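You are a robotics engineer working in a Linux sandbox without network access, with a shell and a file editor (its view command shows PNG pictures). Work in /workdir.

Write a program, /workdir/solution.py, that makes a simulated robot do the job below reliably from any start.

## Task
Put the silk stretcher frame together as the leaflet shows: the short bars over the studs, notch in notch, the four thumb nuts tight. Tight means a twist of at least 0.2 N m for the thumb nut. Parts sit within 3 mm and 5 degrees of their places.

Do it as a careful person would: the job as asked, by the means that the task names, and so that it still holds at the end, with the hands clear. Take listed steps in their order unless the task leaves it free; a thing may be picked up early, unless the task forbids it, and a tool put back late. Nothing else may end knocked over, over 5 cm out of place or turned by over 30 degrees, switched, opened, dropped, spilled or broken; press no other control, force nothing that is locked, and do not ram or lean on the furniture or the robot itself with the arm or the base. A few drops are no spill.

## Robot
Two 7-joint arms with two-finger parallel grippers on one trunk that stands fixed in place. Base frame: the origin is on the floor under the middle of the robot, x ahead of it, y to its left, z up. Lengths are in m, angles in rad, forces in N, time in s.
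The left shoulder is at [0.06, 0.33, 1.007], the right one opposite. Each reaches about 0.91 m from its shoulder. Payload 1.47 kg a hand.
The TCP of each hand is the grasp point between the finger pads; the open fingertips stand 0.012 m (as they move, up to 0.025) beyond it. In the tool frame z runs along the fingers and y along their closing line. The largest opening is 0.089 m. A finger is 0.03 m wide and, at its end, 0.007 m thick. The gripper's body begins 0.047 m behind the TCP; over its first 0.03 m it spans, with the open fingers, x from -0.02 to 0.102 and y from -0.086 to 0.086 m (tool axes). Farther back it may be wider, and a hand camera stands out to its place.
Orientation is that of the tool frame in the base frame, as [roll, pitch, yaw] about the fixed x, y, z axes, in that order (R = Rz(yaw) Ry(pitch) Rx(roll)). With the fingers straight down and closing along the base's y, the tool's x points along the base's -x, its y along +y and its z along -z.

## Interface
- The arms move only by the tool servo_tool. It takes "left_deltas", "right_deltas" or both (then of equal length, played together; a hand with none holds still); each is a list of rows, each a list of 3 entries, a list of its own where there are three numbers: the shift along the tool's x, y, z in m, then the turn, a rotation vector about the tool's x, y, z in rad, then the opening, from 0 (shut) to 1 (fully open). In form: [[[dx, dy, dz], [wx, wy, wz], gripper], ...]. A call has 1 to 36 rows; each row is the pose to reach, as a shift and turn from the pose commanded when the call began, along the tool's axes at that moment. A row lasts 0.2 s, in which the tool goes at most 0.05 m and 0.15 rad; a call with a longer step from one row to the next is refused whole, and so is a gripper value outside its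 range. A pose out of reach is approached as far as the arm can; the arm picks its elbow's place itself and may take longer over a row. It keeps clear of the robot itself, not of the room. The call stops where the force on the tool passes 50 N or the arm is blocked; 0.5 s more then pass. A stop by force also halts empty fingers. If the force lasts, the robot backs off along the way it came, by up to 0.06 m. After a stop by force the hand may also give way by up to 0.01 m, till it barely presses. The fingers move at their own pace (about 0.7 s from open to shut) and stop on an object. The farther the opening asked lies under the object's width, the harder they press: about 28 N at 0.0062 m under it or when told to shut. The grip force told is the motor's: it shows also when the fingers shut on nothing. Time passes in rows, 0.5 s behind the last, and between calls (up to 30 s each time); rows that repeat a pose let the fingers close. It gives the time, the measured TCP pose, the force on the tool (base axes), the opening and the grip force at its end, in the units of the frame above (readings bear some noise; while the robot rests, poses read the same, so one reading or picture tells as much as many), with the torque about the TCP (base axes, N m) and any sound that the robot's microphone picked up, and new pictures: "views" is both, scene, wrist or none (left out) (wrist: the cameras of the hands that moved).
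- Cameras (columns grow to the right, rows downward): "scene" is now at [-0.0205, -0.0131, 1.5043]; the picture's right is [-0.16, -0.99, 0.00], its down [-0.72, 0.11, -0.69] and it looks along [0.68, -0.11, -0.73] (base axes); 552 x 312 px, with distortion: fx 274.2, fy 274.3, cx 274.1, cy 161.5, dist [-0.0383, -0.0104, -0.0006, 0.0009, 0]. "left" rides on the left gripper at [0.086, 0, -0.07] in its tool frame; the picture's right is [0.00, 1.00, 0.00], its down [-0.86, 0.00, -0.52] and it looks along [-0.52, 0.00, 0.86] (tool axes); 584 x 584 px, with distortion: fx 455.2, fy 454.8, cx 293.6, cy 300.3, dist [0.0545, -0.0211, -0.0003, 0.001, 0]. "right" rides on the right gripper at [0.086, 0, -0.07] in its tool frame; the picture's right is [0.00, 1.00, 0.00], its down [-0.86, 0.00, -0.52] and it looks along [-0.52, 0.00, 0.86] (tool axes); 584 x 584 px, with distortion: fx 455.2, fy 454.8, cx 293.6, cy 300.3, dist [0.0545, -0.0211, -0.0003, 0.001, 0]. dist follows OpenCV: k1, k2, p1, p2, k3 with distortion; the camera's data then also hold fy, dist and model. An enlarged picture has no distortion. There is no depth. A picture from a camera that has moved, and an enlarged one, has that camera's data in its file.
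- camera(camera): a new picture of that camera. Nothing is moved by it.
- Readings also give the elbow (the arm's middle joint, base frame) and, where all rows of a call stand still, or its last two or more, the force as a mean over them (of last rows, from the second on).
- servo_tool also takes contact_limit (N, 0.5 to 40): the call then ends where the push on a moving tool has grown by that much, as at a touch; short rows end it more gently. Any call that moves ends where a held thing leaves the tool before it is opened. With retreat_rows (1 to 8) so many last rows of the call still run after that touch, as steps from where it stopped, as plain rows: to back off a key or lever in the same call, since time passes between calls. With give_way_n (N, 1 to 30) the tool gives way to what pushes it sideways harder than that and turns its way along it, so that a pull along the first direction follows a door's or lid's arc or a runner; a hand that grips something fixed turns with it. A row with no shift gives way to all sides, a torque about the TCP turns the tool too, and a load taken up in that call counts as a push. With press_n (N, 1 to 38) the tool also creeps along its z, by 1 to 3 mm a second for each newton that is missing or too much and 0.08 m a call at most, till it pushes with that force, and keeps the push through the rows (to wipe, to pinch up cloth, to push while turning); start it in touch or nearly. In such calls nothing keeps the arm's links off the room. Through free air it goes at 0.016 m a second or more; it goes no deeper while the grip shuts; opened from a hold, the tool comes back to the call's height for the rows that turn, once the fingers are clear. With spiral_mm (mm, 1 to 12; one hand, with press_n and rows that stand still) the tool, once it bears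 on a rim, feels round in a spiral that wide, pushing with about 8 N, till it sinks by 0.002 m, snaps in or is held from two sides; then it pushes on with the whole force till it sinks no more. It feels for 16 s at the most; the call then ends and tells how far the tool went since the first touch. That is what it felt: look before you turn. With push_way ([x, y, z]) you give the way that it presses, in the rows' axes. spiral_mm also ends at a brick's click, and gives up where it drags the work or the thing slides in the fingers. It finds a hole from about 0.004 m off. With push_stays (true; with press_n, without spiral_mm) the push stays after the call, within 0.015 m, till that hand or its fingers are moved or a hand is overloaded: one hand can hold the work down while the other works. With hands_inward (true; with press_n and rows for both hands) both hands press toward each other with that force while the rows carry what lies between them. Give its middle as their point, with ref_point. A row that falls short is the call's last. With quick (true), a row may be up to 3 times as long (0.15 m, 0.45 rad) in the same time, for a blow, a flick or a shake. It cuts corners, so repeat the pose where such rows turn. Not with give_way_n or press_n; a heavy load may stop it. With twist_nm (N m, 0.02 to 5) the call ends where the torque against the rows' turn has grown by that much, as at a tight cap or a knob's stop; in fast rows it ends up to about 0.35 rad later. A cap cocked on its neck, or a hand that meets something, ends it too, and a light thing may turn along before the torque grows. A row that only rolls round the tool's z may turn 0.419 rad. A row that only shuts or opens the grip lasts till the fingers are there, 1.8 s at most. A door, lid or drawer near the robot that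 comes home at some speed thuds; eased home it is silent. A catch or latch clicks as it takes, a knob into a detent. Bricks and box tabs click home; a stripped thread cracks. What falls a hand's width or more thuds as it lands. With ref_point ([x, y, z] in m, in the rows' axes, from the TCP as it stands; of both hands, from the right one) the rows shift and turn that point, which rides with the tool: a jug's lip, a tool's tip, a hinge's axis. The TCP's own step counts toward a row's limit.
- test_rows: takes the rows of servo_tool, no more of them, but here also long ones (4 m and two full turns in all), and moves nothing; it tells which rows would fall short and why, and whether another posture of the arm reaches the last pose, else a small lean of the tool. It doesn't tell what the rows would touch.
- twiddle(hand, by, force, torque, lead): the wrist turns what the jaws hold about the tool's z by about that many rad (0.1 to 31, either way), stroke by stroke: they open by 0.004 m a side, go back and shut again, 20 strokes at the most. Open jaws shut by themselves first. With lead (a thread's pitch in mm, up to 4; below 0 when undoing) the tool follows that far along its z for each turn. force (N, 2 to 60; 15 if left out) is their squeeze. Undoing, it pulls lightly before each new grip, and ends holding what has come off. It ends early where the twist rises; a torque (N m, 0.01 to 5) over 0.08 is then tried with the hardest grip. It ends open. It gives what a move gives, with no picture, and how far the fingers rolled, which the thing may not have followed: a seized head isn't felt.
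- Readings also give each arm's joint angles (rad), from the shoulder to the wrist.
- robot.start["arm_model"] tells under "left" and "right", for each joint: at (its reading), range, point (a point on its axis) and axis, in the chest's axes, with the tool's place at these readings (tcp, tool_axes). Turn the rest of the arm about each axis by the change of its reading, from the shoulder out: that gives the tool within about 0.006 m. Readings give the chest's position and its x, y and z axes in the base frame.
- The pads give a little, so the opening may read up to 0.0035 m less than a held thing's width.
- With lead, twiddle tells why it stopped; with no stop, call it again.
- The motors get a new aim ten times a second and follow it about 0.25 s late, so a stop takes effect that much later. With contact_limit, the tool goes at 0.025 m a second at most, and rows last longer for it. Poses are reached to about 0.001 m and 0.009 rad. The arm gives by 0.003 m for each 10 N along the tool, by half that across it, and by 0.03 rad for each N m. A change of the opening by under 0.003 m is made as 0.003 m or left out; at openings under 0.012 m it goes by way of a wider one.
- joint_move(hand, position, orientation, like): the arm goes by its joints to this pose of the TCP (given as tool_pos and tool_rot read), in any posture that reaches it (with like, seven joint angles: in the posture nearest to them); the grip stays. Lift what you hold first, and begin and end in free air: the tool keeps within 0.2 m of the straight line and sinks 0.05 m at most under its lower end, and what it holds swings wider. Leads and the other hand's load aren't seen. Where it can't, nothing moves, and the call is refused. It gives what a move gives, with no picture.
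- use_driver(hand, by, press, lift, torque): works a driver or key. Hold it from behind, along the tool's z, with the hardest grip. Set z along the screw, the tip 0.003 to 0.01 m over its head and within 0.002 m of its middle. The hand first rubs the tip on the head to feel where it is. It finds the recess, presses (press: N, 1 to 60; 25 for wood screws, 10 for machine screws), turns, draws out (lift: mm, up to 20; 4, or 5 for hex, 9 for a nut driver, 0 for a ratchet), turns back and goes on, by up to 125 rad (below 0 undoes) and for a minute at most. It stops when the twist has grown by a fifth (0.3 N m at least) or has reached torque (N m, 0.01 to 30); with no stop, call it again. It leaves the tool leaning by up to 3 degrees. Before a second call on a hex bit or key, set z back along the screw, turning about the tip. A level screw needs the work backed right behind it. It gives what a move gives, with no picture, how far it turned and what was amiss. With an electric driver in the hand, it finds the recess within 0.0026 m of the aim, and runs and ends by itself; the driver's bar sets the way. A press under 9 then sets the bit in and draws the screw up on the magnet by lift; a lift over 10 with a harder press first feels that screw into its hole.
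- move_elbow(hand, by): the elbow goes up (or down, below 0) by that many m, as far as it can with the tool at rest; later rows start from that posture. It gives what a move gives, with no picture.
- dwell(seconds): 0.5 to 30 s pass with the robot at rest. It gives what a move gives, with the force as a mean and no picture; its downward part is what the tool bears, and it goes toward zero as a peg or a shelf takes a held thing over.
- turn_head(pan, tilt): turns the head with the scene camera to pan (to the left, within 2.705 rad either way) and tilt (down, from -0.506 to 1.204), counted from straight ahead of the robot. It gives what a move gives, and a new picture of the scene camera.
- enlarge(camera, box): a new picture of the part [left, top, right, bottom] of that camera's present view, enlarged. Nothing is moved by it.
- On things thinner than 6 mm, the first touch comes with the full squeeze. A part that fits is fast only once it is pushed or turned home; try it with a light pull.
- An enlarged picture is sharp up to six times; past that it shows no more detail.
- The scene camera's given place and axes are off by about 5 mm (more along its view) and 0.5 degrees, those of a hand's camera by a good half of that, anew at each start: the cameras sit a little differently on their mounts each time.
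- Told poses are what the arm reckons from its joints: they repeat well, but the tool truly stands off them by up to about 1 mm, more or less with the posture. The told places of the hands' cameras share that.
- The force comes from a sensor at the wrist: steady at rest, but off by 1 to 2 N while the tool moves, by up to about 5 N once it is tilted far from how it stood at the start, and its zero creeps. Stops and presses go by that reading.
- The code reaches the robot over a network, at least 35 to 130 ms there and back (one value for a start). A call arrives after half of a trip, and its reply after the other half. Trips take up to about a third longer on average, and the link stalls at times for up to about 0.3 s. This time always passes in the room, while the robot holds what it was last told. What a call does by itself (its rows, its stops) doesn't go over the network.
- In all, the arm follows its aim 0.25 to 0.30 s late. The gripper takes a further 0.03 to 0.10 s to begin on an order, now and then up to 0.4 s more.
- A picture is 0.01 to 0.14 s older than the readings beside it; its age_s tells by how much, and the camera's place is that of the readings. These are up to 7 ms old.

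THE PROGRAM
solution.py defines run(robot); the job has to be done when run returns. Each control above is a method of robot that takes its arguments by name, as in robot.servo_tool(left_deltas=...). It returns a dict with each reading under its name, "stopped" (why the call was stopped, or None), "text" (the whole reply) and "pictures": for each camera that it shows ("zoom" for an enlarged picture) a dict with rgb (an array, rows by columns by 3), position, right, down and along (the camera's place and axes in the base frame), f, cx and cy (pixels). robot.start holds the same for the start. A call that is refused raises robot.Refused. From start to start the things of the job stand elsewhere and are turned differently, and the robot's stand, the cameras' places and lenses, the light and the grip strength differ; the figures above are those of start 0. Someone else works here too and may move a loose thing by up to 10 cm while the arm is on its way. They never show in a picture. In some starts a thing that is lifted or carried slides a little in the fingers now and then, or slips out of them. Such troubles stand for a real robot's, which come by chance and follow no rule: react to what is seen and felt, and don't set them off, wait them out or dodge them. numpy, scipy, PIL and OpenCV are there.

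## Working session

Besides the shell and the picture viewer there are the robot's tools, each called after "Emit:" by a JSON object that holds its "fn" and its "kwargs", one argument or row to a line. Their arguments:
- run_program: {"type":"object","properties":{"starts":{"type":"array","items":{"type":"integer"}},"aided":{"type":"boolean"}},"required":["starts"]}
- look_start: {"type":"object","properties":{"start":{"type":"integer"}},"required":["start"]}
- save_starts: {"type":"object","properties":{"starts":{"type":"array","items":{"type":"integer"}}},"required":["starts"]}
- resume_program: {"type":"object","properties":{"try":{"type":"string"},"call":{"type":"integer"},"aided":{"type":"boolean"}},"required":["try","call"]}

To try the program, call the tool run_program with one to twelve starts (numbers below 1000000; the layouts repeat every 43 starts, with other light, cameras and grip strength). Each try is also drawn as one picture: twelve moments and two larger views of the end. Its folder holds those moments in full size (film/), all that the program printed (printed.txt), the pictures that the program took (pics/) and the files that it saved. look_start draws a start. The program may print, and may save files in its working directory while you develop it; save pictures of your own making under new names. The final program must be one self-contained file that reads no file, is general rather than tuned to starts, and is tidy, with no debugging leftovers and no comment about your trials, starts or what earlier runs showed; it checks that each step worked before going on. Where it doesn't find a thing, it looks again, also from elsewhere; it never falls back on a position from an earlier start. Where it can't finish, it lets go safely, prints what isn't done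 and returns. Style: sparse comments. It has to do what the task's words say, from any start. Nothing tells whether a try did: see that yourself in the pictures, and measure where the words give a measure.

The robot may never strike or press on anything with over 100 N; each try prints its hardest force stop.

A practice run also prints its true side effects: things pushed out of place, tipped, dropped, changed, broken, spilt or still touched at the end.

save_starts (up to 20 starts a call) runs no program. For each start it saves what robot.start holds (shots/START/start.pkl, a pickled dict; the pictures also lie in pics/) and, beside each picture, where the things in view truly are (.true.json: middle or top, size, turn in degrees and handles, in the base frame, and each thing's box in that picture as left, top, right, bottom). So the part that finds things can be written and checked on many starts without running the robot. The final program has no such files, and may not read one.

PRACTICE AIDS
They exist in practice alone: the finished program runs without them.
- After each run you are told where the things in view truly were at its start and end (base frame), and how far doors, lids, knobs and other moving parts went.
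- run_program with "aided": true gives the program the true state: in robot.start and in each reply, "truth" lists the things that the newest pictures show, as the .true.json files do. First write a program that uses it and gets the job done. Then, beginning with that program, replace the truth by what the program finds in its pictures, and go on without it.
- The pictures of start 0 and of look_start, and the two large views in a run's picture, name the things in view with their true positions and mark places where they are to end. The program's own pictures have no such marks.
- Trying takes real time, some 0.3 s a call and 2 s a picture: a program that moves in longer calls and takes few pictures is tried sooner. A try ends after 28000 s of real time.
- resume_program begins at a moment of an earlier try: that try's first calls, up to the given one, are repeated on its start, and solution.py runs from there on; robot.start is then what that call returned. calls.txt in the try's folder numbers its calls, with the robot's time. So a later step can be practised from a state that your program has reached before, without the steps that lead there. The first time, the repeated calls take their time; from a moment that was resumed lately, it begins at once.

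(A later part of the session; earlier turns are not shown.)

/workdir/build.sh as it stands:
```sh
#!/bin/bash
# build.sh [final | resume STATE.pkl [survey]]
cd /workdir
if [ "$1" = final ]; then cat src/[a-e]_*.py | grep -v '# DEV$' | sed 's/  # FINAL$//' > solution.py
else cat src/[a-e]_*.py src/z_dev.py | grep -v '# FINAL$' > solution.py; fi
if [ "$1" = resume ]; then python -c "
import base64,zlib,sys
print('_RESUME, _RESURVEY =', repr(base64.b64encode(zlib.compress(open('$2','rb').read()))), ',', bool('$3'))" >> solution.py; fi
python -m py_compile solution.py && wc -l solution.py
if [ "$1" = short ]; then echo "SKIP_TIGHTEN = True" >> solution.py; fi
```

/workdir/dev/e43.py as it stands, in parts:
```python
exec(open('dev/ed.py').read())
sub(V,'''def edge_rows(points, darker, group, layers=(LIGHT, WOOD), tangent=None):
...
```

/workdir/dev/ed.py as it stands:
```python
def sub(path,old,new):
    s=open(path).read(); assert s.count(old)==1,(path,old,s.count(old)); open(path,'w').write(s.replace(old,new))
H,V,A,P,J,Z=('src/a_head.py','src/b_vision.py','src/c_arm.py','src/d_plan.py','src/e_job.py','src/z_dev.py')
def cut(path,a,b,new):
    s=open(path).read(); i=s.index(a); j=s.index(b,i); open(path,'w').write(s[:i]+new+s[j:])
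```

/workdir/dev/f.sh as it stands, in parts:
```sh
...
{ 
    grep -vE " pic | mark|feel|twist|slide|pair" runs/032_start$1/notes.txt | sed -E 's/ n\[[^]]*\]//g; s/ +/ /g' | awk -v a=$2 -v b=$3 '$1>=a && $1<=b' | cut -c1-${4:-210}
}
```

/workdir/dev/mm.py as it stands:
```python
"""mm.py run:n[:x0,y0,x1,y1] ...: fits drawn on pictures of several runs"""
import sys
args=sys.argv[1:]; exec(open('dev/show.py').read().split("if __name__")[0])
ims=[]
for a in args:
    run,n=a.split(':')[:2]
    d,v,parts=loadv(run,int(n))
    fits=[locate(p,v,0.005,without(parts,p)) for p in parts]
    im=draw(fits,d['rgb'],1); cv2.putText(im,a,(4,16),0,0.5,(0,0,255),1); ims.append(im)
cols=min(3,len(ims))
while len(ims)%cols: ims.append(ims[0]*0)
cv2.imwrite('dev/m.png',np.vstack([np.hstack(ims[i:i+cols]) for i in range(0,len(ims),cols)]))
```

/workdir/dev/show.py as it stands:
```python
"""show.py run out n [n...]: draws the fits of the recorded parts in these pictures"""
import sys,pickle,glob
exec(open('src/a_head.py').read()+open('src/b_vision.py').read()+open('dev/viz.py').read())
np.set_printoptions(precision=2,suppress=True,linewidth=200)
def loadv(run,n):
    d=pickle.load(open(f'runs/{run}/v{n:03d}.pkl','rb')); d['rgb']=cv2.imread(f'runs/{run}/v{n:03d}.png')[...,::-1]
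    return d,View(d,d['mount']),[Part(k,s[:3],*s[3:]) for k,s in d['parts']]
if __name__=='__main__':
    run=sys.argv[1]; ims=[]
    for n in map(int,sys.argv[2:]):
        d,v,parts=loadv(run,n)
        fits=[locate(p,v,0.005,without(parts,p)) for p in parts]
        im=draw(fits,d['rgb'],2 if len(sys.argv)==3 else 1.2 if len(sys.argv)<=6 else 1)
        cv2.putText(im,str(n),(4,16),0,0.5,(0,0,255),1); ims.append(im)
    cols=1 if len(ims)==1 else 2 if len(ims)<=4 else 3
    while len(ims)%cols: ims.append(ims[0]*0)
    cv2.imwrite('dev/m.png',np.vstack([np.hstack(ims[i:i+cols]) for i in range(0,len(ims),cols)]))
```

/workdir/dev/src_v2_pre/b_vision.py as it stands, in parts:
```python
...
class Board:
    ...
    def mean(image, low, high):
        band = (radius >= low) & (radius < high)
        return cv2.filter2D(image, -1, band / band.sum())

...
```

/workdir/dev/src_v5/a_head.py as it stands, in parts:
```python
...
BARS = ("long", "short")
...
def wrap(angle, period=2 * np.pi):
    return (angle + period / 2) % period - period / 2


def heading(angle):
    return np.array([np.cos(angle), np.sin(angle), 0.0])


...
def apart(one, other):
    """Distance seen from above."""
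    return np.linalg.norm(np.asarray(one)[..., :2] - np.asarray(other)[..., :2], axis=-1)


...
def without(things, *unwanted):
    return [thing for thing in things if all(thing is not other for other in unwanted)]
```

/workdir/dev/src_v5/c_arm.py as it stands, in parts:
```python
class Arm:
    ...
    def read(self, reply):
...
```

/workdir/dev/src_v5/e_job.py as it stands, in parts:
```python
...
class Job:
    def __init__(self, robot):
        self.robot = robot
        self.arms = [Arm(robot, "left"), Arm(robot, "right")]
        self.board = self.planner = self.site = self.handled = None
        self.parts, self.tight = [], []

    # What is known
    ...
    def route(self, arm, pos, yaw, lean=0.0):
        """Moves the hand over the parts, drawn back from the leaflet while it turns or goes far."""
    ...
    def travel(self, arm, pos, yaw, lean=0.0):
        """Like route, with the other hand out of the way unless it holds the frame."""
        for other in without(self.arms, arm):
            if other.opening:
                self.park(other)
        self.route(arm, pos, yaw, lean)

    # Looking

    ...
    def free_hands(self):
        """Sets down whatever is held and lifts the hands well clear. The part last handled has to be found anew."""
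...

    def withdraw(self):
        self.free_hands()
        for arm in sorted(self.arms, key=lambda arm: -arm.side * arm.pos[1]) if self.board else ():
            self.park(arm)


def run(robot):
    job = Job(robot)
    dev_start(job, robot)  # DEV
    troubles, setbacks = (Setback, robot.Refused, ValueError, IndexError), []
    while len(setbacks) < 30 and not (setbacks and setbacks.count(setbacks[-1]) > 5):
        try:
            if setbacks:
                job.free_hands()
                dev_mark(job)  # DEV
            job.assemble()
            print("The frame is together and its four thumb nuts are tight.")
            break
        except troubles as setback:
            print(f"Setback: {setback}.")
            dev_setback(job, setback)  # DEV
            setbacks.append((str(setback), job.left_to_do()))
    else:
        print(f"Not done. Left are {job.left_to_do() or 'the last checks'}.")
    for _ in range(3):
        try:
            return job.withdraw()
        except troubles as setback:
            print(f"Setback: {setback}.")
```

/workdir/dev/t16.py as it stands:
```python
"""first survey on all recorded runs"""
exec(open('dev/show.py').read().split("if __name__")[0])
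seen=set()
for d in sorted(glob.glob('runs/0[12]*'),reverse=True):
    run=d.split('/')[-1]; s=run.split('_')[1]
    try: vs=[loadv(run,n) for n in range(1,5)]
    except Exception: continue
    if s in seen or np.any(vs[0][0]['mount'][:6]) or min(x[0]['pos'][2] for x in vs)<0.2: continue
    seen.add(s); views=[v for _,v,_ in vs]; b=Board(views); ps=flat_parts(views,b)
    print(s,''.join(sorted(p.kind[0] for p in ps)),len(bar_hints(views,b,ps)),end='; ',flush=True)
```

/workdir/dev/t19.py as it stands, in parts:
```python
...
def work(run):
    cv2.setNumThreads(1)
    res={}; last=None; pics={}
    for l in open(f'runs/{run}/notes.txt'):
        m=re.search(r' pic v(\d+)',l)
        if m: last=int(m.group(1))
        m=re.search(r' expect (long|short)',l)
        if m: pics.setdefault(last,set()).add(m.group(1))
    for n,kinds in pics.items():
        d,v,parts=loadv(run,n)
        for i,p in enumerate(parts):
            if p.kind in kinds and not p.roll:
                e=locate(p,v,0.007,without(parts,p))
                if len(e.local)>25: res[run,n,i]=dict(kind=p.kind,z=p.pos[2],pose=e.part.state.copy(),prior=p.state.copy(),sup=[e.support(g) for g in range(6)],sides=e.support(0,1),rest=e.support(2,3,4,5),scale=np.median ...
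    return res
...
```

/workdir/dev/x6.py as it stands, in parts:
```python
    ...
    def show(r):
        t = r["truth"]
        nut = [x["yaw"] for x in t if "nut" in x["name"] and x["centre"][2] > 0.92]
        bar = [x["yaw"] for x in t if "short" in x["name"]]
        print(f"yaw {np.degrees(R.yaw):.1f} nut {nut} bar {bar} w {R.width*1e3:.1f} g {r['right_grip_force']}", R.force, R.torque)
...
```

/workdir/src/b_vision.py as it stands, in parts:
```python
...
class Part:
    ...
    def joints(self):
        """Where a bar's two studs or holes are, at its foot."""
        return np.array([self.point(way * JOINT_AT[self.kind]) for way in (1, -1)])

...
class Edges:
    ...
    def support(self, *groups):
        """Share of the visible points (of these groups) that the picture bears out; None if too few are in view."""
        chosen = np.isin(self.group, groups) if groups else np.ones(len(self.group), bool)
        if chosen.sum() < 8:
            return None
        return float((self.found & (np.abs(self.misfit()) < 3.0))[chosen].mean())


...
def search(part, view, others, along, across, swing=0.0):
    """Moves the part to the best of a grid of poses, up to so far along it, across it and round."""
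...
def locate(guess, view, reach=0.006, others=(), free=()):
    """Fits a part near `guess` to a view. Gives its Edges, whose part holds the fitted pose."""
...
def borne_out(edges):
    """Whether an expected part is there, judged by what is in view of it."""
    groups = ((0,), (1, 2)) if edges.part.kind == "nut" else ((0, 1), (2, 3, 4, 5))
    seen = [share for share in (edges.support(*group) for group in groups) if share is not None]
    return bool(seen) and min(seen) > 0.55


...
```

```bash
cd /workdir && python dev/mm.py 025_start18:36 032_start25:61 033_start40:34 032_start36:56 033_start42:49 033_start61:22; for a in 025_start18:036 032_start25:061 033_start40:034 032_start36:056 033_start42:049 033_start61:022; do grep -A3 "pic v${a#*:}" runs/${a%:*}/notes.txt | grep expect | sed -E 's/ +/ /g' ; echo; done
```

```text
 249.0 c134 expect short [ 0. 0.02 0.72 -0.73 0.16 0. ] 1.00/1.00/-/-/-/-

 394.9 c212 expect short [ 0. -0.07 0.75 3.49 -1.38 0. ] 1.00/1.00/-/-/-/-

 208.4 c119 expect short [ 0. 0.47 0.91 -1.16 3.4 0. ] 1.00/1.00/-/-/-/-

 375.1 c183 expect long [ 0.81 -1.06 0. -0.55 0. 0. ] 1.00/1.00/0.90/-/1.00/-

 321.9 c161 expect long [ 1.19 -0.17 0. 0.16 0. 0. ] 1.00/1.00/0.93/-/1.00/-

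 140.5 c73 expect long [0.22 0.57 0. 0.78 0. 0. ] 1.00/1.00/-/0.93/-/0.95
```

View /workdir/dev/m.png

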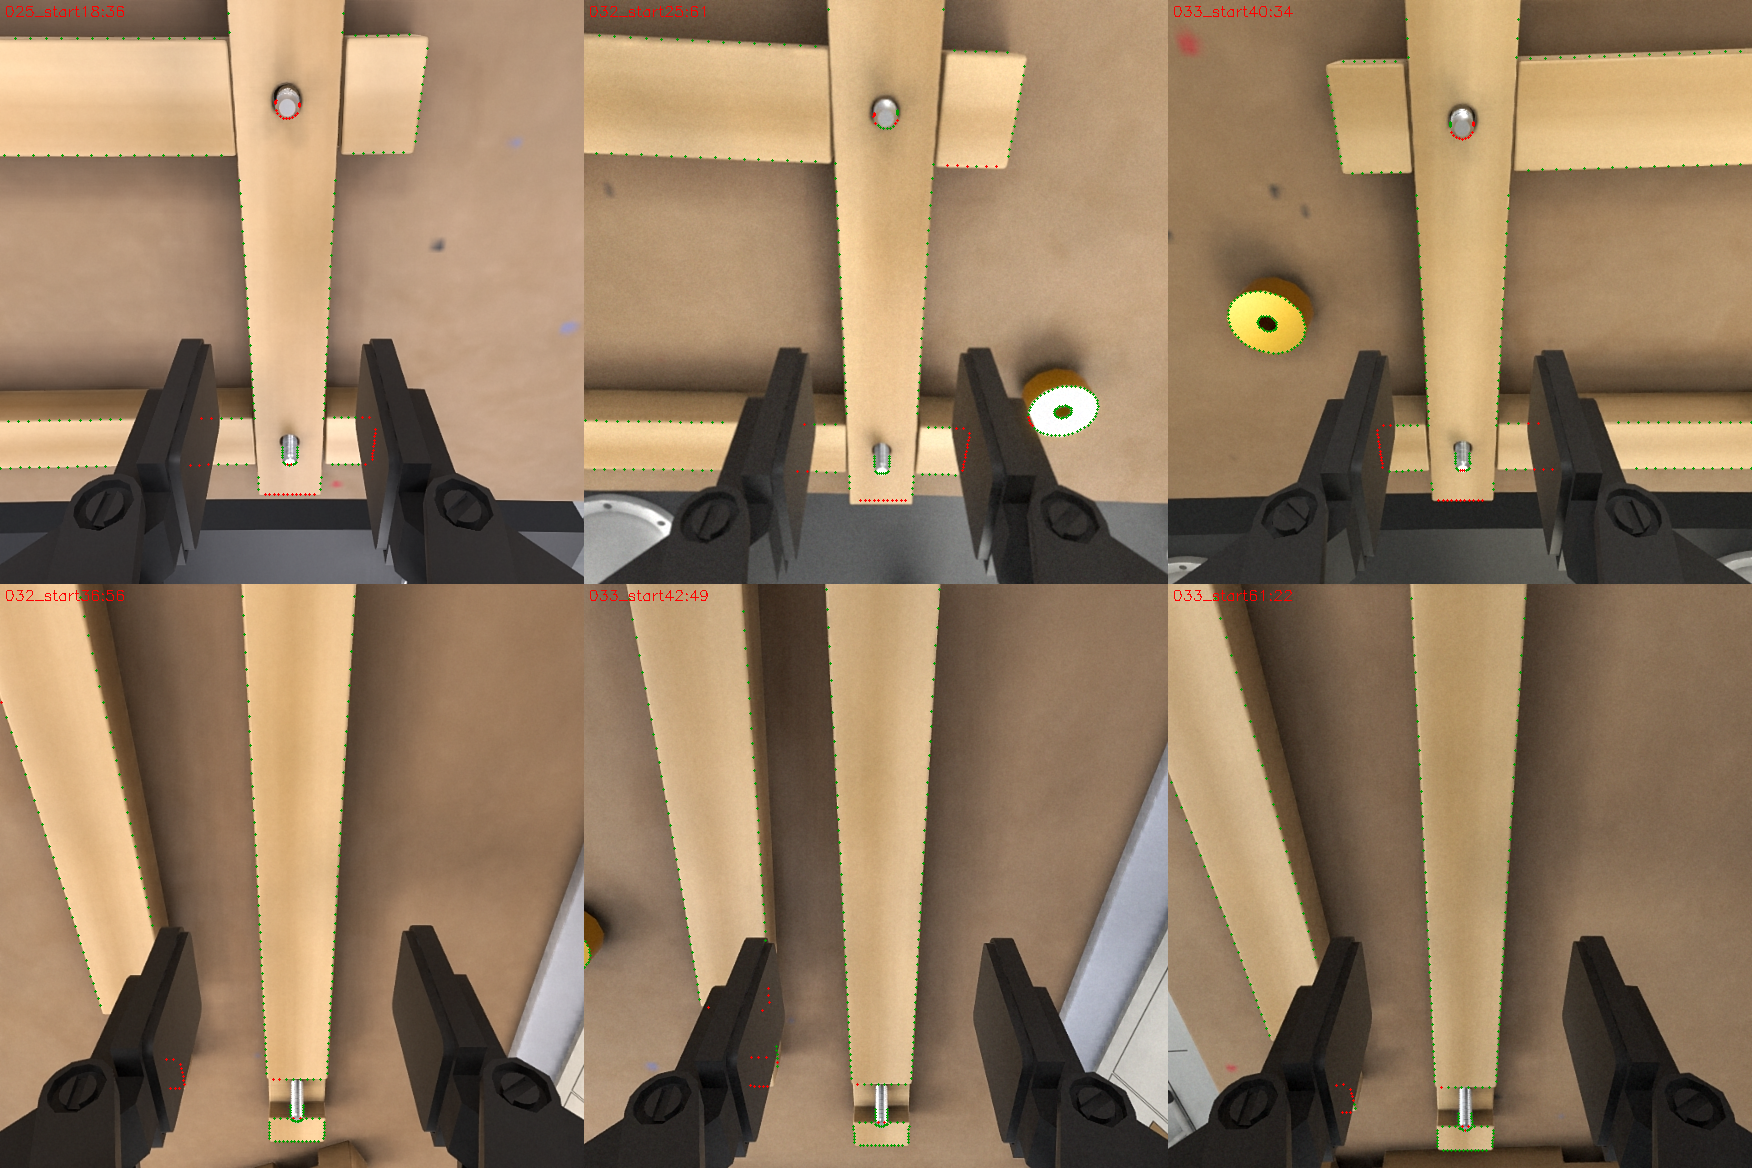

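```bash
cd /workdir && cat > dev/e44.py <<'E'
exec(open('dev/ed.py').read())
sub(V,'''    groups = ((0,), (1, 2)) if edges.part.kind == "nut" else ((0, 1), (2, 3, 4, 5))
''','''    floor, *groups = (0.55, (0,), (1, 2)) if edges.part.kind == "nut" else (0.45, (0, 1), (2, 3, 4, 5))
''')
sub(V,"min(seen) > 0.55\n","min(seen) > floor\n")
sub(J,'''        self.parts, self.tight = [], []
''','''        self.parts, self.tight, self.sidestep = [], [], np.zeros(3)
''')
sub(J,'''        self.route(arm, pos, yaw, lean)

    # Looking''','''        self.route(arm, pos + self.sidestep, yaw, lean)

    # Looking''')
sub(J,'''    def withdraw(self):''','''    def start_over(self, attempt):
        """Prepares a new attempt, which looks from slightly other places than the last."""
        self.free_hands()
        self.sidestep = -0.01 * heading(0.75 * (2 * attempt % 5 - 2))

    def withdraw(self):''')
sub(J,"                job.free_hands()\n","                job.start_over(len(setbacks))\n")
E
python dev/e44.py && ./build.sh && python dev/t16.py | tr ';' '\n' | grep -v llnnnnss
```

```text
1918 solution.py
 
```

Emit:
{"fn": "run_program", "kwargs": {
  "starts": [43,44,45,46,47,48,49,50,51,52,53,124]
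}}

```text
start 43: the program ran to its end; ended at 777 s after 348 calls; force stops 0; side effects: none; picture: runs/034_start43/film.png
truly, at the start (base frame, m): long frame bar middle [0.602, -0.151, 0.914], turned 89.0 degrees; long frame bar middle [0.54, -0.13, 0.914], turned -85.0 degrees; short frame bar middle [0.45, 0.046, 0.909], turned 99.0 degrees; short frame bar middle [0.573, -0.389, 0.909], turned -11.0 degrees; thumb nut middle [0.474, -0.163, 0.907], turned -163.0 degrees; thumb nut middle [0.577, -0.462, 0.907], turned -180.0 degrees; thumb nut middle [0.414, -0.169, 0.907], turned 41.0 degrees; thumb nut middle [0.458, -0.314, 0.907], turned -18.0 degrees
truly, at the end (base frame, m): long frame bar middle [0.453, 0.021, 0.914], turned 90.0 degrees; long frame bar middle [0.583, 0.022, 0.914], turned -90.0 degrees; short frame bar middle [0.518, 0.136, 0.909], turned -180.0 degrees; short frame bar middle [0.518, -0.093, 0.909], turned 0.0 degrees; thumb nut middle [0.583, -0.093, 0.925], turned -7.0 degrees; thumb nut middle [0.452, -0.094, 0.925], turned -50.0 degrees; thumb nut middle [0.583, 0.137, 0.925], turned -14.0 degrees; thumb nut middle [0.453, 0.136, 0.925], turned 103.0 degrees
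The frame is together and its four thumb nuts are tight.

start 44: the program ran to its end; ended at 821 s after 385 calls; force stops 0; side effects: none; picture: runs/034_start44/film.png
truly, at the start (base frame, m): long frame bar middle [0.686, -0.105, 0.914], turned -95.0 degrees; long frame bar middle [0.613, -0.085, 0.914], turned -87.0 degrees; short frame bar middle [0.617, 0.207, 0.909], turned 108.0 degrees; short frame bar middle [0.644, -0.324, 0.909], turned 2.0 degrees; thumb nut middle [0.5, 0.174, 0.907], turned -137.0 degrees; thumb nut middle [0.542, -0.385, 0.907], turned 165.0 degrees; thumb nut middle [0.517, 0.035, 0.907], turned 10.0 degrees; thumb nut middle [0.539, -0.043, 0.907], turned -19.0 degrees
truly, at the end (base frame, m): long frame bar middle [0.492, -0.073, 0.914], turned -91.0 degrees; long frame bar middle [0.622, -0.072, 0.914], turned -91.0 degrees; short frame bar middle [0.558, 0.042, 0.909], turned -179.0 degrees; short frame bar middle [0.555, -0.187, 0.909], turned 1.0 degrees; thumb nut middle [0.493, 0.042, 0.925], turned -74.0 degrees; thumb nut middle [0.621, -0.187, 0.925], turned -114.0 degrees; thumb nut middle [0.623, 0.043, 0.925], turned 90.0 degrees; thumb nut middle [0.49, -0.188, 0.925], turned 61.0 degrees
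Setback: a thumb nut is not where it should be.
The frame is together and its four thumb nuts are tight.

start 45: the program ran to its end; ended at 1023 s after 480 calls; force stops 0; side effects: none; picture: runs/034_start45/film.png
truly, at the start (base frame, m): long frame bar middle [0.537, -0.117, 0.914], turned -83.0 degrees; long frame bar middle [0.45, -0.162, 0.914], turned -93.0 degrees; short frame bar middle [0.459, 0.075, 0.909], turned 6.0 degrees; short frame bar middle [0.335, -0.187, 0.909], turned -93.0 degrees; thumb nut middle [0.348, 0.236, 0.907], turned 67.0 degrees; thumb nut middle [0.575, -0.369, 0.907], turned -174.0 degrees; thumb nut middle [0.339, 0.139, 0.907], turned -6.0 degrees; thumb nut middle [0.39, -0.174, 0.907], turned -81.0 degrees
truly, at the end (base frame, m): long frame bar middle [0.486, -0.12, 0.914], turned -90.0 degrees; long frame bar middle [0.356, -0.121, 0.914], turned -90.0 degrees; short frame bar middle [0.421, -0.006, 0.909], turned 1.0 degrees; short frame bar middle [0.422, -0.235, 0.909], turned -179.0 degrees; thumb nut middle [0.486, -0.005, 0.925], turned 121.0 degrees; thumb nut middle [0.355, -0.006, 0.925], turned 84.0 degrees; thumb nut middle [0.357, -0.236, 0.925], turned 53.0 degrees; thumb nut middle [0.486, -0.235, 0.925], turned 66.0 degrees
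Setback: the short bar slipped out of the fingers.
Setback: the thumb nut slipped out of the fingers.
Setback: the thumb nut slipped out of the fingers.
Setback: the thumb nut slipped out of the fingers.
The frame is together and its four thumb nuts are tight.

start 46: the program ran to its end; ended at 982 s after 473 calls; force stops 0; side effects: none; picture: runs/034_start46/film.png
truly, at the start (base frame, m): long frame bar middle [0.658, -0.218, 0.914], turned -85.0 degrees; long frame bar middle [0.587, -0.176, 0.914], turned -89.0 degrees; short frame bar middle [0.517, 0.118, 0.909], turned -75.0 degrees; short frame bar middle [0.641, -0.452, 0.909], turned 22.0 degrees; thumb nut middle [0.493, -0.106, 0.907], turned -16.0 degrees; thumb nut middle [0.496, -0.232, 0.907], turned 80.0 degrees; thumb nut middle [0.667, 0.002, 0.907], turned 70.0 degrees; thumb nut middle [0.485, -0.331, 0.907], turned 133.0 degrees
truly, at the end (base frame, m): long frame bar middle [0.633, 0.001, 0.914], turned -90.0 degrees; long frame bar middle [0.504, -0.001, 0.914], turned -90.0 degrees; short frame bar middle [0.569, 0.115, 0.909], turned 0.0 degrees; short frame bar middle [0.568, -0.115, 0.909], turned 1.0 degrees; thumb nut middle [0.503, -0.116, 0.925], turned 55.0 degrees; thumb nut middle [0.504, 0.114, 0.925], turned -170.0 degrees; thumb nut middle [0.634, 0.116, 0.925], turned -174.0 degrees; thumb nut middle [0.633, -0.114, 0.925], turned -130.0 degrees
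Setback: a thumb nut is not where it should be.
Setback: a thumb nut is not where it should be.
Setback: a short bar is not where it should be.
The frame is together and its four thumb nuts are tight.

start 47: the program ran to its end; ended at 903 s after 432 calls; force stops 0; side effects: none; picture: runs/034_start47/film.png
truly, at the start (base frame, m): long frame bar middle [0.515, -0.18, 0.914], turned -90.0 degrees; long frame bar middle [0.408, -0.193, 0.914], turned 111.0 degrees; short frame bar middle [0.545, 0.132, 0.909], turned 88.0 degrees; short frame bar middle [0.479, -0.434, 0.909], turned 24.0 degrees; thumb nut middle [0.421, 0.081, 0.907], turned 9.0 degrees; thumb nut middle [0.321, -0.475, 0.907], turned -37.0 degrees; thumb nut middle [0.559, -0.071, 0.907], turned 1.0 degrees; thumb nut middle [0.316, -0.419, 0.907], turned -73.0 degrees; frame leaflet middle [0.699, -0.25, 1.02], turned -90.0 degrees
truly, at the end (base frame, m): long frame bar middle [0.486, -0.138, 0.914], turned -90.0 degrees; long frame bar middle [0.356, -0.139, 0.914], turned 90.0 degrees; short frame bar middle [0.42, -0.024, 0.909], turned -179.0 degrees; short frame bar middle [0.421, -0.254, 0.909], turned 1.0 degrees; thumb nut middle [0.355, -0.024, 0.925], turned 68.0 degrees; thumb nut middle [0.356, -0.254, 0.925], turned 81.0 degrees; thumb nut middle [0.486, -0.023, 0.925], turned -139.0 degrees; thumb nut middle [0.486, -0.253, 0.925], turned 112.0 degrees
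Setback: the short bar slipped out of the fingers.
Setback: the thumb nut slipped out of the fingers.
Setback: the thumb nut slipped out of the fingers.
The frame is together and its four thumb nuts are tight.

start 48: the program ran to its end; ended at 985 s after 463 calls; force stops 0; side effects: none; picture: runs/034_start48/film.png
truly, at the start (base frame, m): long frame bar middle [0.535, -0.172, 0.914], turned -81.0 degrees; long frame bar middle [0.427, -0.199, 0.914], turned 91.0 degrees; short frame bar middle [0.517, 0.016, 0.909], turned 5.0 degrees; short frame bar middle [0.475, -0.406, 0.909], turned -9.0 degrees; thumb nut middle [0.579, 0.111, 0.907], turned 99.0 degrees; thumb nut middle [0.542, -0.475, 0.907], turned -107.0 degrees; thumb nut middle [0.478, 0.105, 0.907], turned 112.0 degrees; thumb nut middle [0.45, -0.475, 0.907], turned -8.0 degrees; frame leaflet middle [0.749, -0.25, 1.02], turned -90.0 degrees
truly, at the end (base frame, m): long frame bar middle [0.535, -0.182, 0.914], turned -90.0 degrees; long frame bar middle [0.404, -0.18, 0.914], turned 90.0 degrees; short frame bar middle [0.469, -0.066, 0.909], turned -1.0 degrees; short frame bar middle [0.47, -0.296, 0.909], turned -1.0 degrees; thumb nut middle [0.535, -0.067, 0.925], turned 150.0 degrees; thumb nut middle [0.535, -0.297, 0.925], turned -13.0 degrees; thumb nut middle [0.404, -0.065, 0.925], turned -163.0 degrees; thumb nut middle [0.404, -0.295, 0.925], turned 89.0 degrees
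Setback: a long bar is not where it should be.
Setback: the short bar slipped out of the fingers.
Setback: the thumb nut slipped out of the fingers.
Setback: the thumb nut slipped out of the fingers.
The frame is together and its four thumb nuts are tight.

start 49: the program ran to its end; ended at 821 s after 385 calls; force stops 0; side effects: none; picture: runs/034_start49/film.png
truly, at the start (base frame, m): long frame bar middle [0.544, 0.014, 0.914], turned 87.0 degrees; long frame bar middle [0.466, -0.018, 0.914], turned -92.0 degrees; short frame bar middle [0.396, 0.18, 0.909], turned -92.0 degrees; short frame bar middle [0.467, -0.288, 0.909], turned -14.0 degrees; thumb nut middle [0.389, -0.016, 0.907], turned 67.0 degrees; thumb nut middle [0.379, -0.211, 0.907], turned 178.0 degrees; thumb nut middle [0.516, -0.206, 0.907], turned -5.0 degrees; thumb nut middle [0.354, -0.137, 0.907], turned -21.0 degrees; frame leaflet middle [0.699, -0.1, 1.02], turned -90.0 degrees
truly, at the end (base frame, m): long frame bar middle [0.486, 0.169, 0.914], turned 90.0 degrees; long frame bar middle [0.356, 0.173, 0.914], turned -90.0 degrees; short frame bar middle [0.421, 0.286, 0.909], turned -2.0 degrees; short frame bar middle [0.421, 0.056, 0.909], turned -2.0 degrees; thumb nut middle [0.356, 0.288, 0.925], turned -179.0 degrees; thumb nut middle [0.486, 0.284, 0.925], turned -39.0 degrees; thumb nut middle [0.486, 0.054, 0.925], turned 130.0 degrees; thumb nut middle [0.356, 0.058, 0.925], turned 78.0 degrees
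Setback: a long bar is not where it should be.
The frame is together and its four thumb nuts are tight.

start 50: the program ran to its end; ended at 772 s after 354 calls; force stops 0; side effects: none; picture: runs/034_start50/film.png
truly, at the start (base frame, m): long frame bar middle [0.475, 0.079, 0.914], turned 83.0 degrees; long frame bar middle [0.552, 0.025, 0.914], turned -90.0 degrees; short frame bar middle [0.567, 0.371, 0.909], turned -133.0 degrees; short frame bar middle [0.551, -0.254, 0.909], turned 0.0 degrees; thumb nut middle [0.635, 0.071, 0.907], turned -62.0 degrees; thumb nut middle [0.576, -0.162, 0.907], turned 126.0 degrees; thumb nut middle [0.627, 0.188, 0.907], turned -49.0 degrees; thumb nut middle [0.566, -0.32, 0.907], turned -40.0 degrees
truly, at the end (base frame, m): long frame bar middle [0.433, -0.001, 0.914], turned 90.0 degrees; long frame bar middle [0.563, -0.001, 0.914], turned -90.0 degrees; short frame bar middle [0.498, 0.113, 0.909], turned 180.0 degrees; short frame bar middle [0.498, -0.116, 0.909], turned 0.0 degrees; thumb nut middle [0.563, 0.114, 0.925], turned 123.0 degrees; thumb nut middle [0.563, -0.116, 0.925], turned -150.0 degrees; thumb nut middle [0.433, 0.114, 0.925], turned 89.0 degrees; thumb nut middle [0.434, -0.116, 0.925], turned 65.0 degrees
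The frame is together and its four thumb nuts are tight.

start 51: the program ran to its end; ended at 815 s after 351 calls; force stops 0; side effects: none; picture: runs/034_start51/film.png
truly, at the start (base frame, m): long frame bar middle [0.564, -0.176, 0.914], turned -97.0 degrees; long frame bar middle [0.464, -0.205, 0.914], turned -83.0 degrees; short frame bar middle [0.525, 0.08, 0.909], turned -139.0 degrees; short frame bar middle [0.535, -0.437, 0.909], turned -4.0 degrees; thumb nut middle [0.404, -0.013, 0.907], turned 152.0 degrees; thumb nut middle [0.387, -0.253, 0.907], turned -26.0 degrees; thumb nut middle [0.537, 0.191, 0.907], turned 136.0 degrees; thumb nut middle [0.365, -0.432, 0.907], turned 113.0 degrees
truly, at the end (base frame, m): long frame bar middle [0.537, -0.199, 0.914], turned -90.0 degrees; long frame bar middle [0.407, -0.2, 0.914], turned -90.0 degrees; short frame bar middle [0.472, -0.085, 0.909], turned -180.0 degrees; short frame bar middle [0.472, -0.314, 0.909], turned 0.0 degrees; thumb nut middle [0.407, -0.315, 0.925], turned 169.0 degrees; thumb nut middle [0.407, -0.085, 0.925], turned 51.0 degrees; thumb nut middle [0.537, -0.084, 0.925], turned -164.0 degrees; thumb nut middle [0.537, -0.314, 0.925], turned -155.0 degrees
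Setback: a short bar is not where it should be.
The frame is together and its four thumb nuts are tight.

start 52: the program ran to its end; ended at 908 s after 414 calls; force stops 0; side effects: none; picture: runs/034_start52/film.png
truly, at the start (base frame, m): long frame bar middle [0.513, -0.107, 0.914], turned -87.0 degrees; long frame bar middle [0.331, -0.112, 0.914], turned 91.0 degrees; short frame bar middle [0.425, 0.104, 0.909], turned 6.0 degrees; short frame bar middle [0.484, -0.361, 0.909], turned 172.0 degrees; thumb nut middle [0.454, -0.156, 0.907], turned 157.0 degrees; thumb nut middle [0.455, -0.42, 0.907], turned 82.0 degrees; thumb nut middle [0.407, -0.034, 0.907], turned -139.0 degrees; thumb nut middle [0.456, -0.293, 0.907], turned -98.0 degrees; frame leaflet middle [0.699, -0.2, 1.02], turned -90.0 degrees
truly, at the end (base frame, m): long frame bar middle [0.487, 0.151, 0.914], turned -90.0 degrees; long frame bar middle [0.357, 0.148, 0.914], turned 90.0 degrees; short frame bar middle [0.422, 0.264, 0.909], turned 1.0 degrees; short frame bar middle [0.421, 0.034, 0.909], turned -179.0 degrees; thumb nut middle [0.487, 0.266, 0.925], turned -88.0 degrees; thumb nut middle [0.486, 0.036, 0.925], turned -144.0 degrees; thumb nut middle [0.357, 0.263, 0.925], turned -29.0 degrees; thumb nut middle [0.356, 0.033, 0.925], turned 30.0 degrees
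Setback: the short bar slipped out of the fingers.
Setback: the short bar slipped out of the fingers.
The frame is together and its four thumb nuts are tight.

start 53: the program ran to its end; ended at 713 s after 303 calls; force stops 0; side effects: none; picture: runs/034_start53/film.png
truly, at the start (base frame, m): long frame bar middle [0.522, -0.13, 0.914], turned -94.0 degrees; long frame bar middle [0.411, -0.148, 0.914], turned -88.0 degrees; short frame bar middle [0.448, 0.076, 0.909], turned -8.0 degrees; short frame bar middle [0.436, -0.345, 0.909], turned 8.0 degrees; thumb nut middle [0.455, 0.139, 0.907], turned 101.0 degrees; thumb nut middle [0.462, -0.038, 0.907], turned -75.0 degrees; thumb nut middle [0.342, 0.175, 0.907], turned 131.0 degrees; thumb nut middle [0.632, -0.41, 0.907], turned 180.0 degrees; frame leaflet middle [0.699, -0.2, 1.02], turned -90.0 degrees
truly, at the end (base frame, m): long frame bar middle [0.356, -0.122, 0.914], turned -90.0 degrees; long frame bar middle [0.486, -0.121, 0.914], turned -90.0 degrees; short frame bar middle [0.421, -0.006, 0.909], turned 0.0 degrees; short frame bar middle [0.421, -0.236, 0.909], turned 1.0 degrees; thumb nut middle [0.486, -0.006, 0.925], turned 172.0 degrees; thumb nut middle [0.356, -0.007, 0.925], turned 11.0 degrees; thumb nut middle [0.486, -0.236, 0.925], turned 159.0 degrees; thumb nut middle [0.355, -0.237, 0.925], turned 45.0 degrees
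The frame is together and its four thumb nuts are tight.

start 124: the program ran to its end; ended at 908 s after 446 calls; force stops 0; side effects: none; picture: runs/034_start124/film.png
truly, at the start (base frame, m): long frame bar middle [0.657, -0.157, 0.914], turned -87.0 degrees; long frame bar middle [0.589, -0.213, 0.914], turned -85.0 degrees; short frame bar middle [0.612, 0.263, 0.909], turned -160.0 degrees; short frame bar middle [0.502, -0.357, 0.909], turned -86.0 degrees; thumb nut middle [0.569, 0.066, 0.907], turned 98.0 degrees; thumb nut middle [0.629, -0.407, 0.907], turned 97.0 degrees; thumb nut middle [0.663, 0.134, 0.907], turned 61.0 degrees; thumb nut middle [0.52, -0.092, 0.907], turned -48.0 degrees
truly, at the end (base frame, m): long frame bar middle [0.633, -0.049, 0.914], turned -90.0 degrees; long frame bar middle [0.503, -0.053, 0.914], turned -90.0 degrees; short frame bar middle [0.568, 0.064, 0.909], turned -179.0 degrees; short frame bar middle [0.568, -0.166, 0.909], turned 2.0 degrees; thumb nut middle [0.633, 0.066, 0.925], turned -180.0 degrees; thumb nut middle [0.633, -0.164, 0.925], turned -154.0 degrees; thumb nut middle [0.503, 0.062, 0.925], turned 178.0 degrees; thumb nut middle [0.503, -0.168, 0.925], turned 38.0 degrees
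Setback: the fingers did not close on the thumb nut.
Setback: the thumb nut slipped out of the fingers.
The frame is together and its four thumb nuts are tight.
```

```bash
cd /workdir && for s in 44 46 48 49 51 124; do echo "== $s"; grep -vE " mark|twist|untw" runs/034_start$s/notes.txt | sed -E 's/ +/ /g' | grep -B2 -E "SETBACK (a |the fingers)" | grep -v "survey\|SETBACK\|^--" | cut -c1-130; done; cat > dev/t20.py <<'E'
"""t20.py run...: the frame's racking (mrad) over time, from every picture that shows a joint well"""
import sys,re
runs=sys.argv[1:]; exec(open('dev/show.py').read().split("if __name__")[0])
for run in runs:
    out=[]
    for l in open(f'runs/{run}/notes.txt'):
        if ' twists ' in l: out.append('T')
        if ' feel short' in l: out.append('S')
        if ' feel nut' in l: out.append('n')
        if ' closed ' in l and 'short' in l: out.append('c')
        m=re.search(r' pic v(\d+)',l)
        if not m or 'S' not in out: continue
        d,v,parts=loadv(run,int(m.group(1)))
        bars=[p for p in parts if p.kind in BARS and abs(p.pos[2])<0.002]
        studs=np.array([j for p in bars if p.kind=='long' for j in p.joints()])
        ys={'long':[],'short':[]}
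        for p in bars:
            if p.kind=='short' and not all((apart(studs,h)<0.006).any() for h in p.joints()): continue
            e=locate(p,v,0.005,without(parts,p))
            if (e.group<2).sum()>45 and e.support(0,1)>0.8: ys[p.kind].append(wrap(e.part.yaw,np.pi/2))
        if ys['long'] and ys['short']: out.append(f"{(np.mean(ys['short'])-np.mean(ys['long']))*1e3:.0f}")
    print(run,' '.join(out[out.index('S'):]))
E
python dev/t20.py 034_start124 034_start49 033_start68 034_start52 033_start79 034_start50 034_start43
```

```text
== 44
 85.7 c41 pic v015
 85.7 c41 expect nut [-8.32 -5.87 0. 0. 0. 0. ] 0.00/0.00
== 46
 148.5 c81 pic v022
 148.5 c81 expect nut [-0.02 -0.81 0. 0. 0. 0. ] 0.54/1.00
 205.9 c107 pic v031
 205.9 c107 expect nut [-1.17 0.27 -2.26 0. -4.35 0. ] 0.57/0.40
 358.7 c191 pic v054
 358.7 c191 expect short [-0. 0.19 0.05 0.56 2.34 0. ] 1.00/1.00/0.00/-/-/-
== 48
 99.3 c50 pic v019
 99.3 c50 expect long [ 7.35 -2.76 0. -105.46 0. 0. ] 0.00/0.00/0.26/-/0.00/-
== 49
 121.7 c58 pic v020
 121.7 c58 expect long [ 4.92 -0.15 0. 3.77 0. 0. ] 0.00/0.35/-/0.00/-/0.05
== 51
 173.5 c97 pic v031
 173.5 c97 expect short [-4.05 2.11 0. 79.46 0. 0. ] 0.00/0.02/-/0.42/0.20/0.00
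== 124
 74.8 c36 expect nut [-0.33 0.39 0. 0. 0. 0. ] 1.00/1.00
 79.8 c39 closed right nut w 0.0 15.9 [0.06 0.17 0.33] [ 0.79 0.2 -0.33 1.92 0.08 1.03 -0.1 ]
034_start124 S -0 c S n 0 n n n c T T c 24 T 29 T 20 24
034_start49 S -8 -19 c S n n n n n n -34 c -35 T -33 -33 T -32 c -30 T -31 T -34 -33
033_start68 S 15 -32 -23 c S -22 -22 -17 c -17 -18 -17 -15 c S n n n n n n n -22 c -21 T -15 -17 T -17 c -18 T -14 -17 T -18 -19 -18
034_start52 S 11 c 9 13 11 c 11 13 11 c S n n 20 n n c 20 T 22 20 T 22 c 25 T T 22 25
033_start79 S -7 c -7 -7 c S n n n n n n n c -27 T -21 T -22 c T T -15 -16
034_start50 S 8 c S n n 6 n n n c T -7 T c 3 T T -1 5
034_start43 S 1 c S n -0 n -6 n n n c 9 T T c 7 T T 6 3
```

View /workdir/runs/034_start49/film.png

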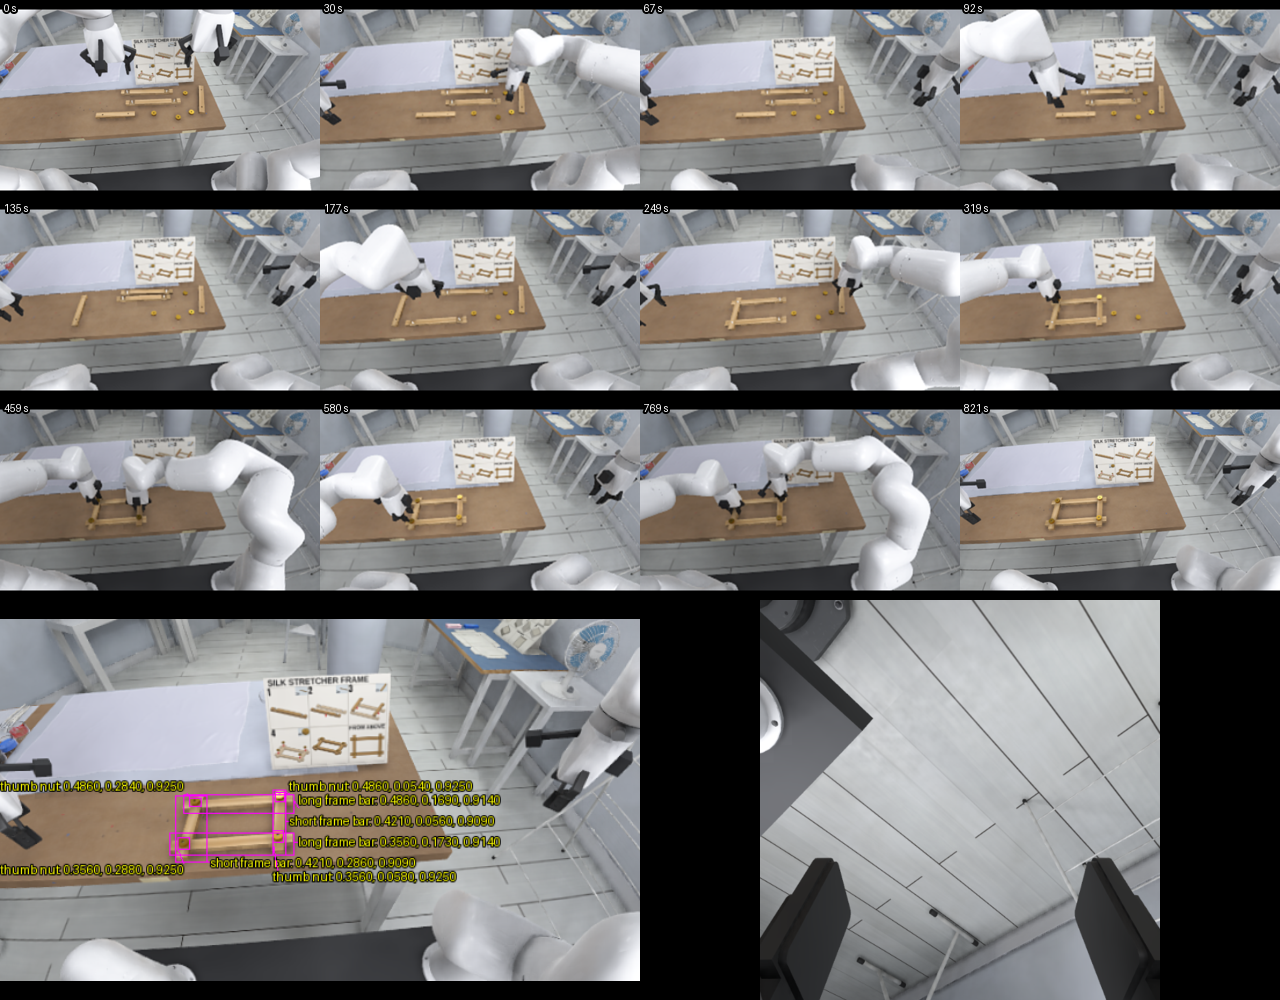

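```bash
cd /workdir && ls runs/034_start49 | grep -vE "^v[0-9]|^state" ; ls shots/0/pics shots/0 2>/dev/null; cat shots/0/pics/000_scene.true.json 2>/dev/null | head -60; python dev/mm.py 034_start46:22 034_start46:31 034_start46:54
```

```text
calls.txt
film
film.png
notes.txt
pics
printed.txt
solution.py
shots/0:
pics
start.pkl

shots/0/pics:
000_left.json
000_left.png
000_left.true.json
000_right.json
000_right.png
000_right.true.json
000_scene.json
000_scene.png
000_scene.true.json
{"time_s": 0.0, "things": [{"name": "long frame bar", "centre": [0.602, -0.151, 0.914], "size": [0.3, 0.028, 0.028], "yaw": 89.0, "tilt": 0, "foot_top_z": [0.9, 0.928], "box": [237, 138, 333, 157]}, {"name": "long frame bar", "centre": [0.54, -0.13, 0.914], "size": [0.3, 0.028, 0.028], "yaw": -85.0, "tilt": 0, "foot_top_z": [0.9, 0.928], "box": [231, 149, 331, 176]}, {"name": "short frame bar", "centre": [0.45, 0.046, 0.909], "size": [0.2, 0.028, 0.018], "yaw": 99.0, "tilt": 0, "foot_top_z": [0.9, 0.918], "box": [185, 178, 260, 208]}, {"name": "short frame bar", "centre": [0.573, -0.389, 0.909], "size": [0.2, 0.028, 0.018], "yaw": -11.0, "tilt": 0, "foot_top_z": [0.9, 0.918], "box": [353, 123, 372, 170]}, {"name": "thumb nut", "centre": [0.474, -0.163, 0.907], "size": [0.027, 0.027, 0.015], "yaw": -163.0, "tilt": 0, "foot_top_z": [0.9, 0.915], "box": [292, 172, 302, 182]}, {"name": "thumb nut", "centre": [0.577, -0.462, 0.907], "size": [0.027, 0.027, 0.015], "yaw": -180.0, "tilt": 0, "foot_top_z": [0.9, 0.915], "box": [376, 138, 386, 145]}, {"name": "thumb nut", "centre": [0.414, -0.169, 0.907], "size": [0.027, 0.027, 0.015], "yaw": 41.0, "tilt": 0, "foot_top_z": [0.9, 0.915], "box": [300, 188, 310, 198]}, {"name": "thumb nut", "centre": [0.458, -0.314, 0.907], "size": [0.027, 0.027, 0.015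], "yaw": -18.0, "tilt": 0, "foot_top_z": [0.9, 0.915], "box": [345, 170, 355, 180]}]}
```

View /workdir/dev/m.png

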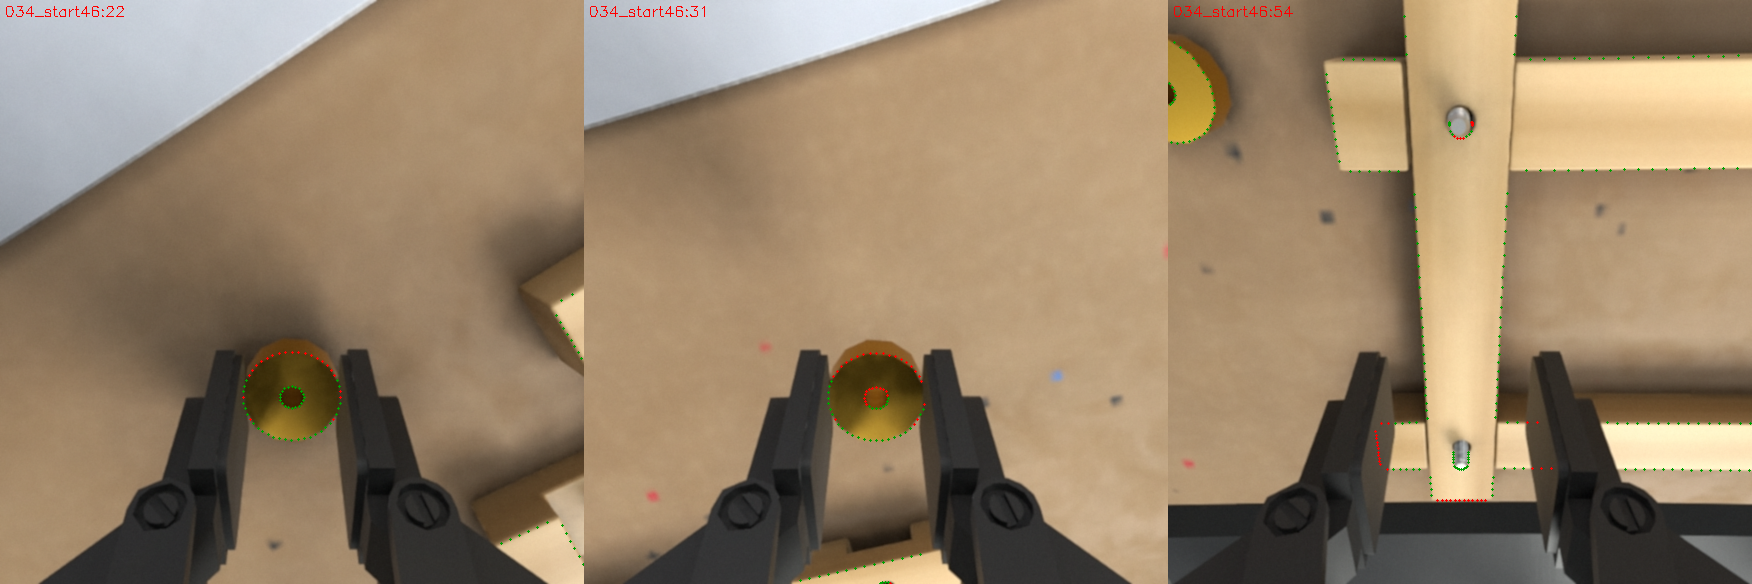

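```bash
cd /workdir && awk '$1>=135 && $1<=215' runs/034_start46/notes.txt | grep -v " mark" | sed -E 's/ +/ /g' | cut -c1-140; cat runs/03[34]_*/notes.txt | grep "expect nut" | awk '{print $NF}' | awk -F/ '{r=($1=="-")?1:$1; b=($2=="-")?1:$2; R[int(r*10)]++; B[int(b*10)]++} END{for(i=0;i<=10;i++) print i/10, R[i]+0, B[i]+0}'
```

```text
 136.1 c72 put -0.3
 138.7 c74 take left nut [667.34 4.51 0. ] -> [653. 195. 0.] cost 2.4 shift 0 lean 0.25 space 0.044
 143.5 c77 pic v021
 143.5 c77 expect nut [-0.43 -1.6 0. 0. 0. 0. ] 1.00/1.00
 148.5 c80 closed left nut w 26.5 28.0 [-0.36 -0.39 0.38] [ 0.52 0.58 -0.04 1.42 0.04 0.9 -0.06]
 148.5 c81 pic v022
 148.5 c81 expect nut [-0.02 -0.81 0. 0. 0. 0. ] 0.54/1.00
 148.5 c81 SETBACK a thumb nut is not where it should be
 156.8 c85 pic v023
 159.1 c87 pic v024
 171.7 c91 pic v025
 174.1 c93 pic v026
 185.8 c96 pic v027
 187.1 c98 pic v028
 187.1 c98 made out nut [668.84 2.64 -1.72 0. -30.1 11.72] 0.03230027777837642 1.0
 187.1 c98 survey 4 8 s[533, 286, 0, 1571, 0, 0] s[641, -451, 0, 390, 0, 0] l[587, -175, 0, 1589, 0, 0] l[658, -217, 0, -1479, 0, 0] n[496, 
 187.1 c98 take left nut [668.54 2.52 0. ] -> [653. 195. 0.] cost 2.4 shift 0 lean 0.25 space 0.042
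 196.2 c100 pic v029
 196.2 c100 expect nut [-1.69 -0.29 0. 0. 0. 0. ] 1.00/1.00
 200.9 c103 closed left nut w 26.5 27.6 [ 0.18 -0.05 1.05] [ 0.63 0.59 -0.18 1.4 0.14 0.91 -0.11]
 200.9 c104 pic v030
 200.9 c104 expect nut [-0.06 0.02 0. 0. 0. 0. ] 0.56/1.00
 205.9 c107 pic v031
 205.9 c107 expect nut [-1.17 0.27 -2.26 0. -4.35 0. ] 0.57/0.40
 205.9 c107 SETBACK a thumb nut is not where it should be
 211.8 c110 put -0.2
0 1 1
0.1 0 0
0.2 0 0
0.3 0 0
0.4 0 1
0.5 3 0
0.6 15 0
0.7 56 0
0.8 71 0
0.9 66 1
1 371 580
```

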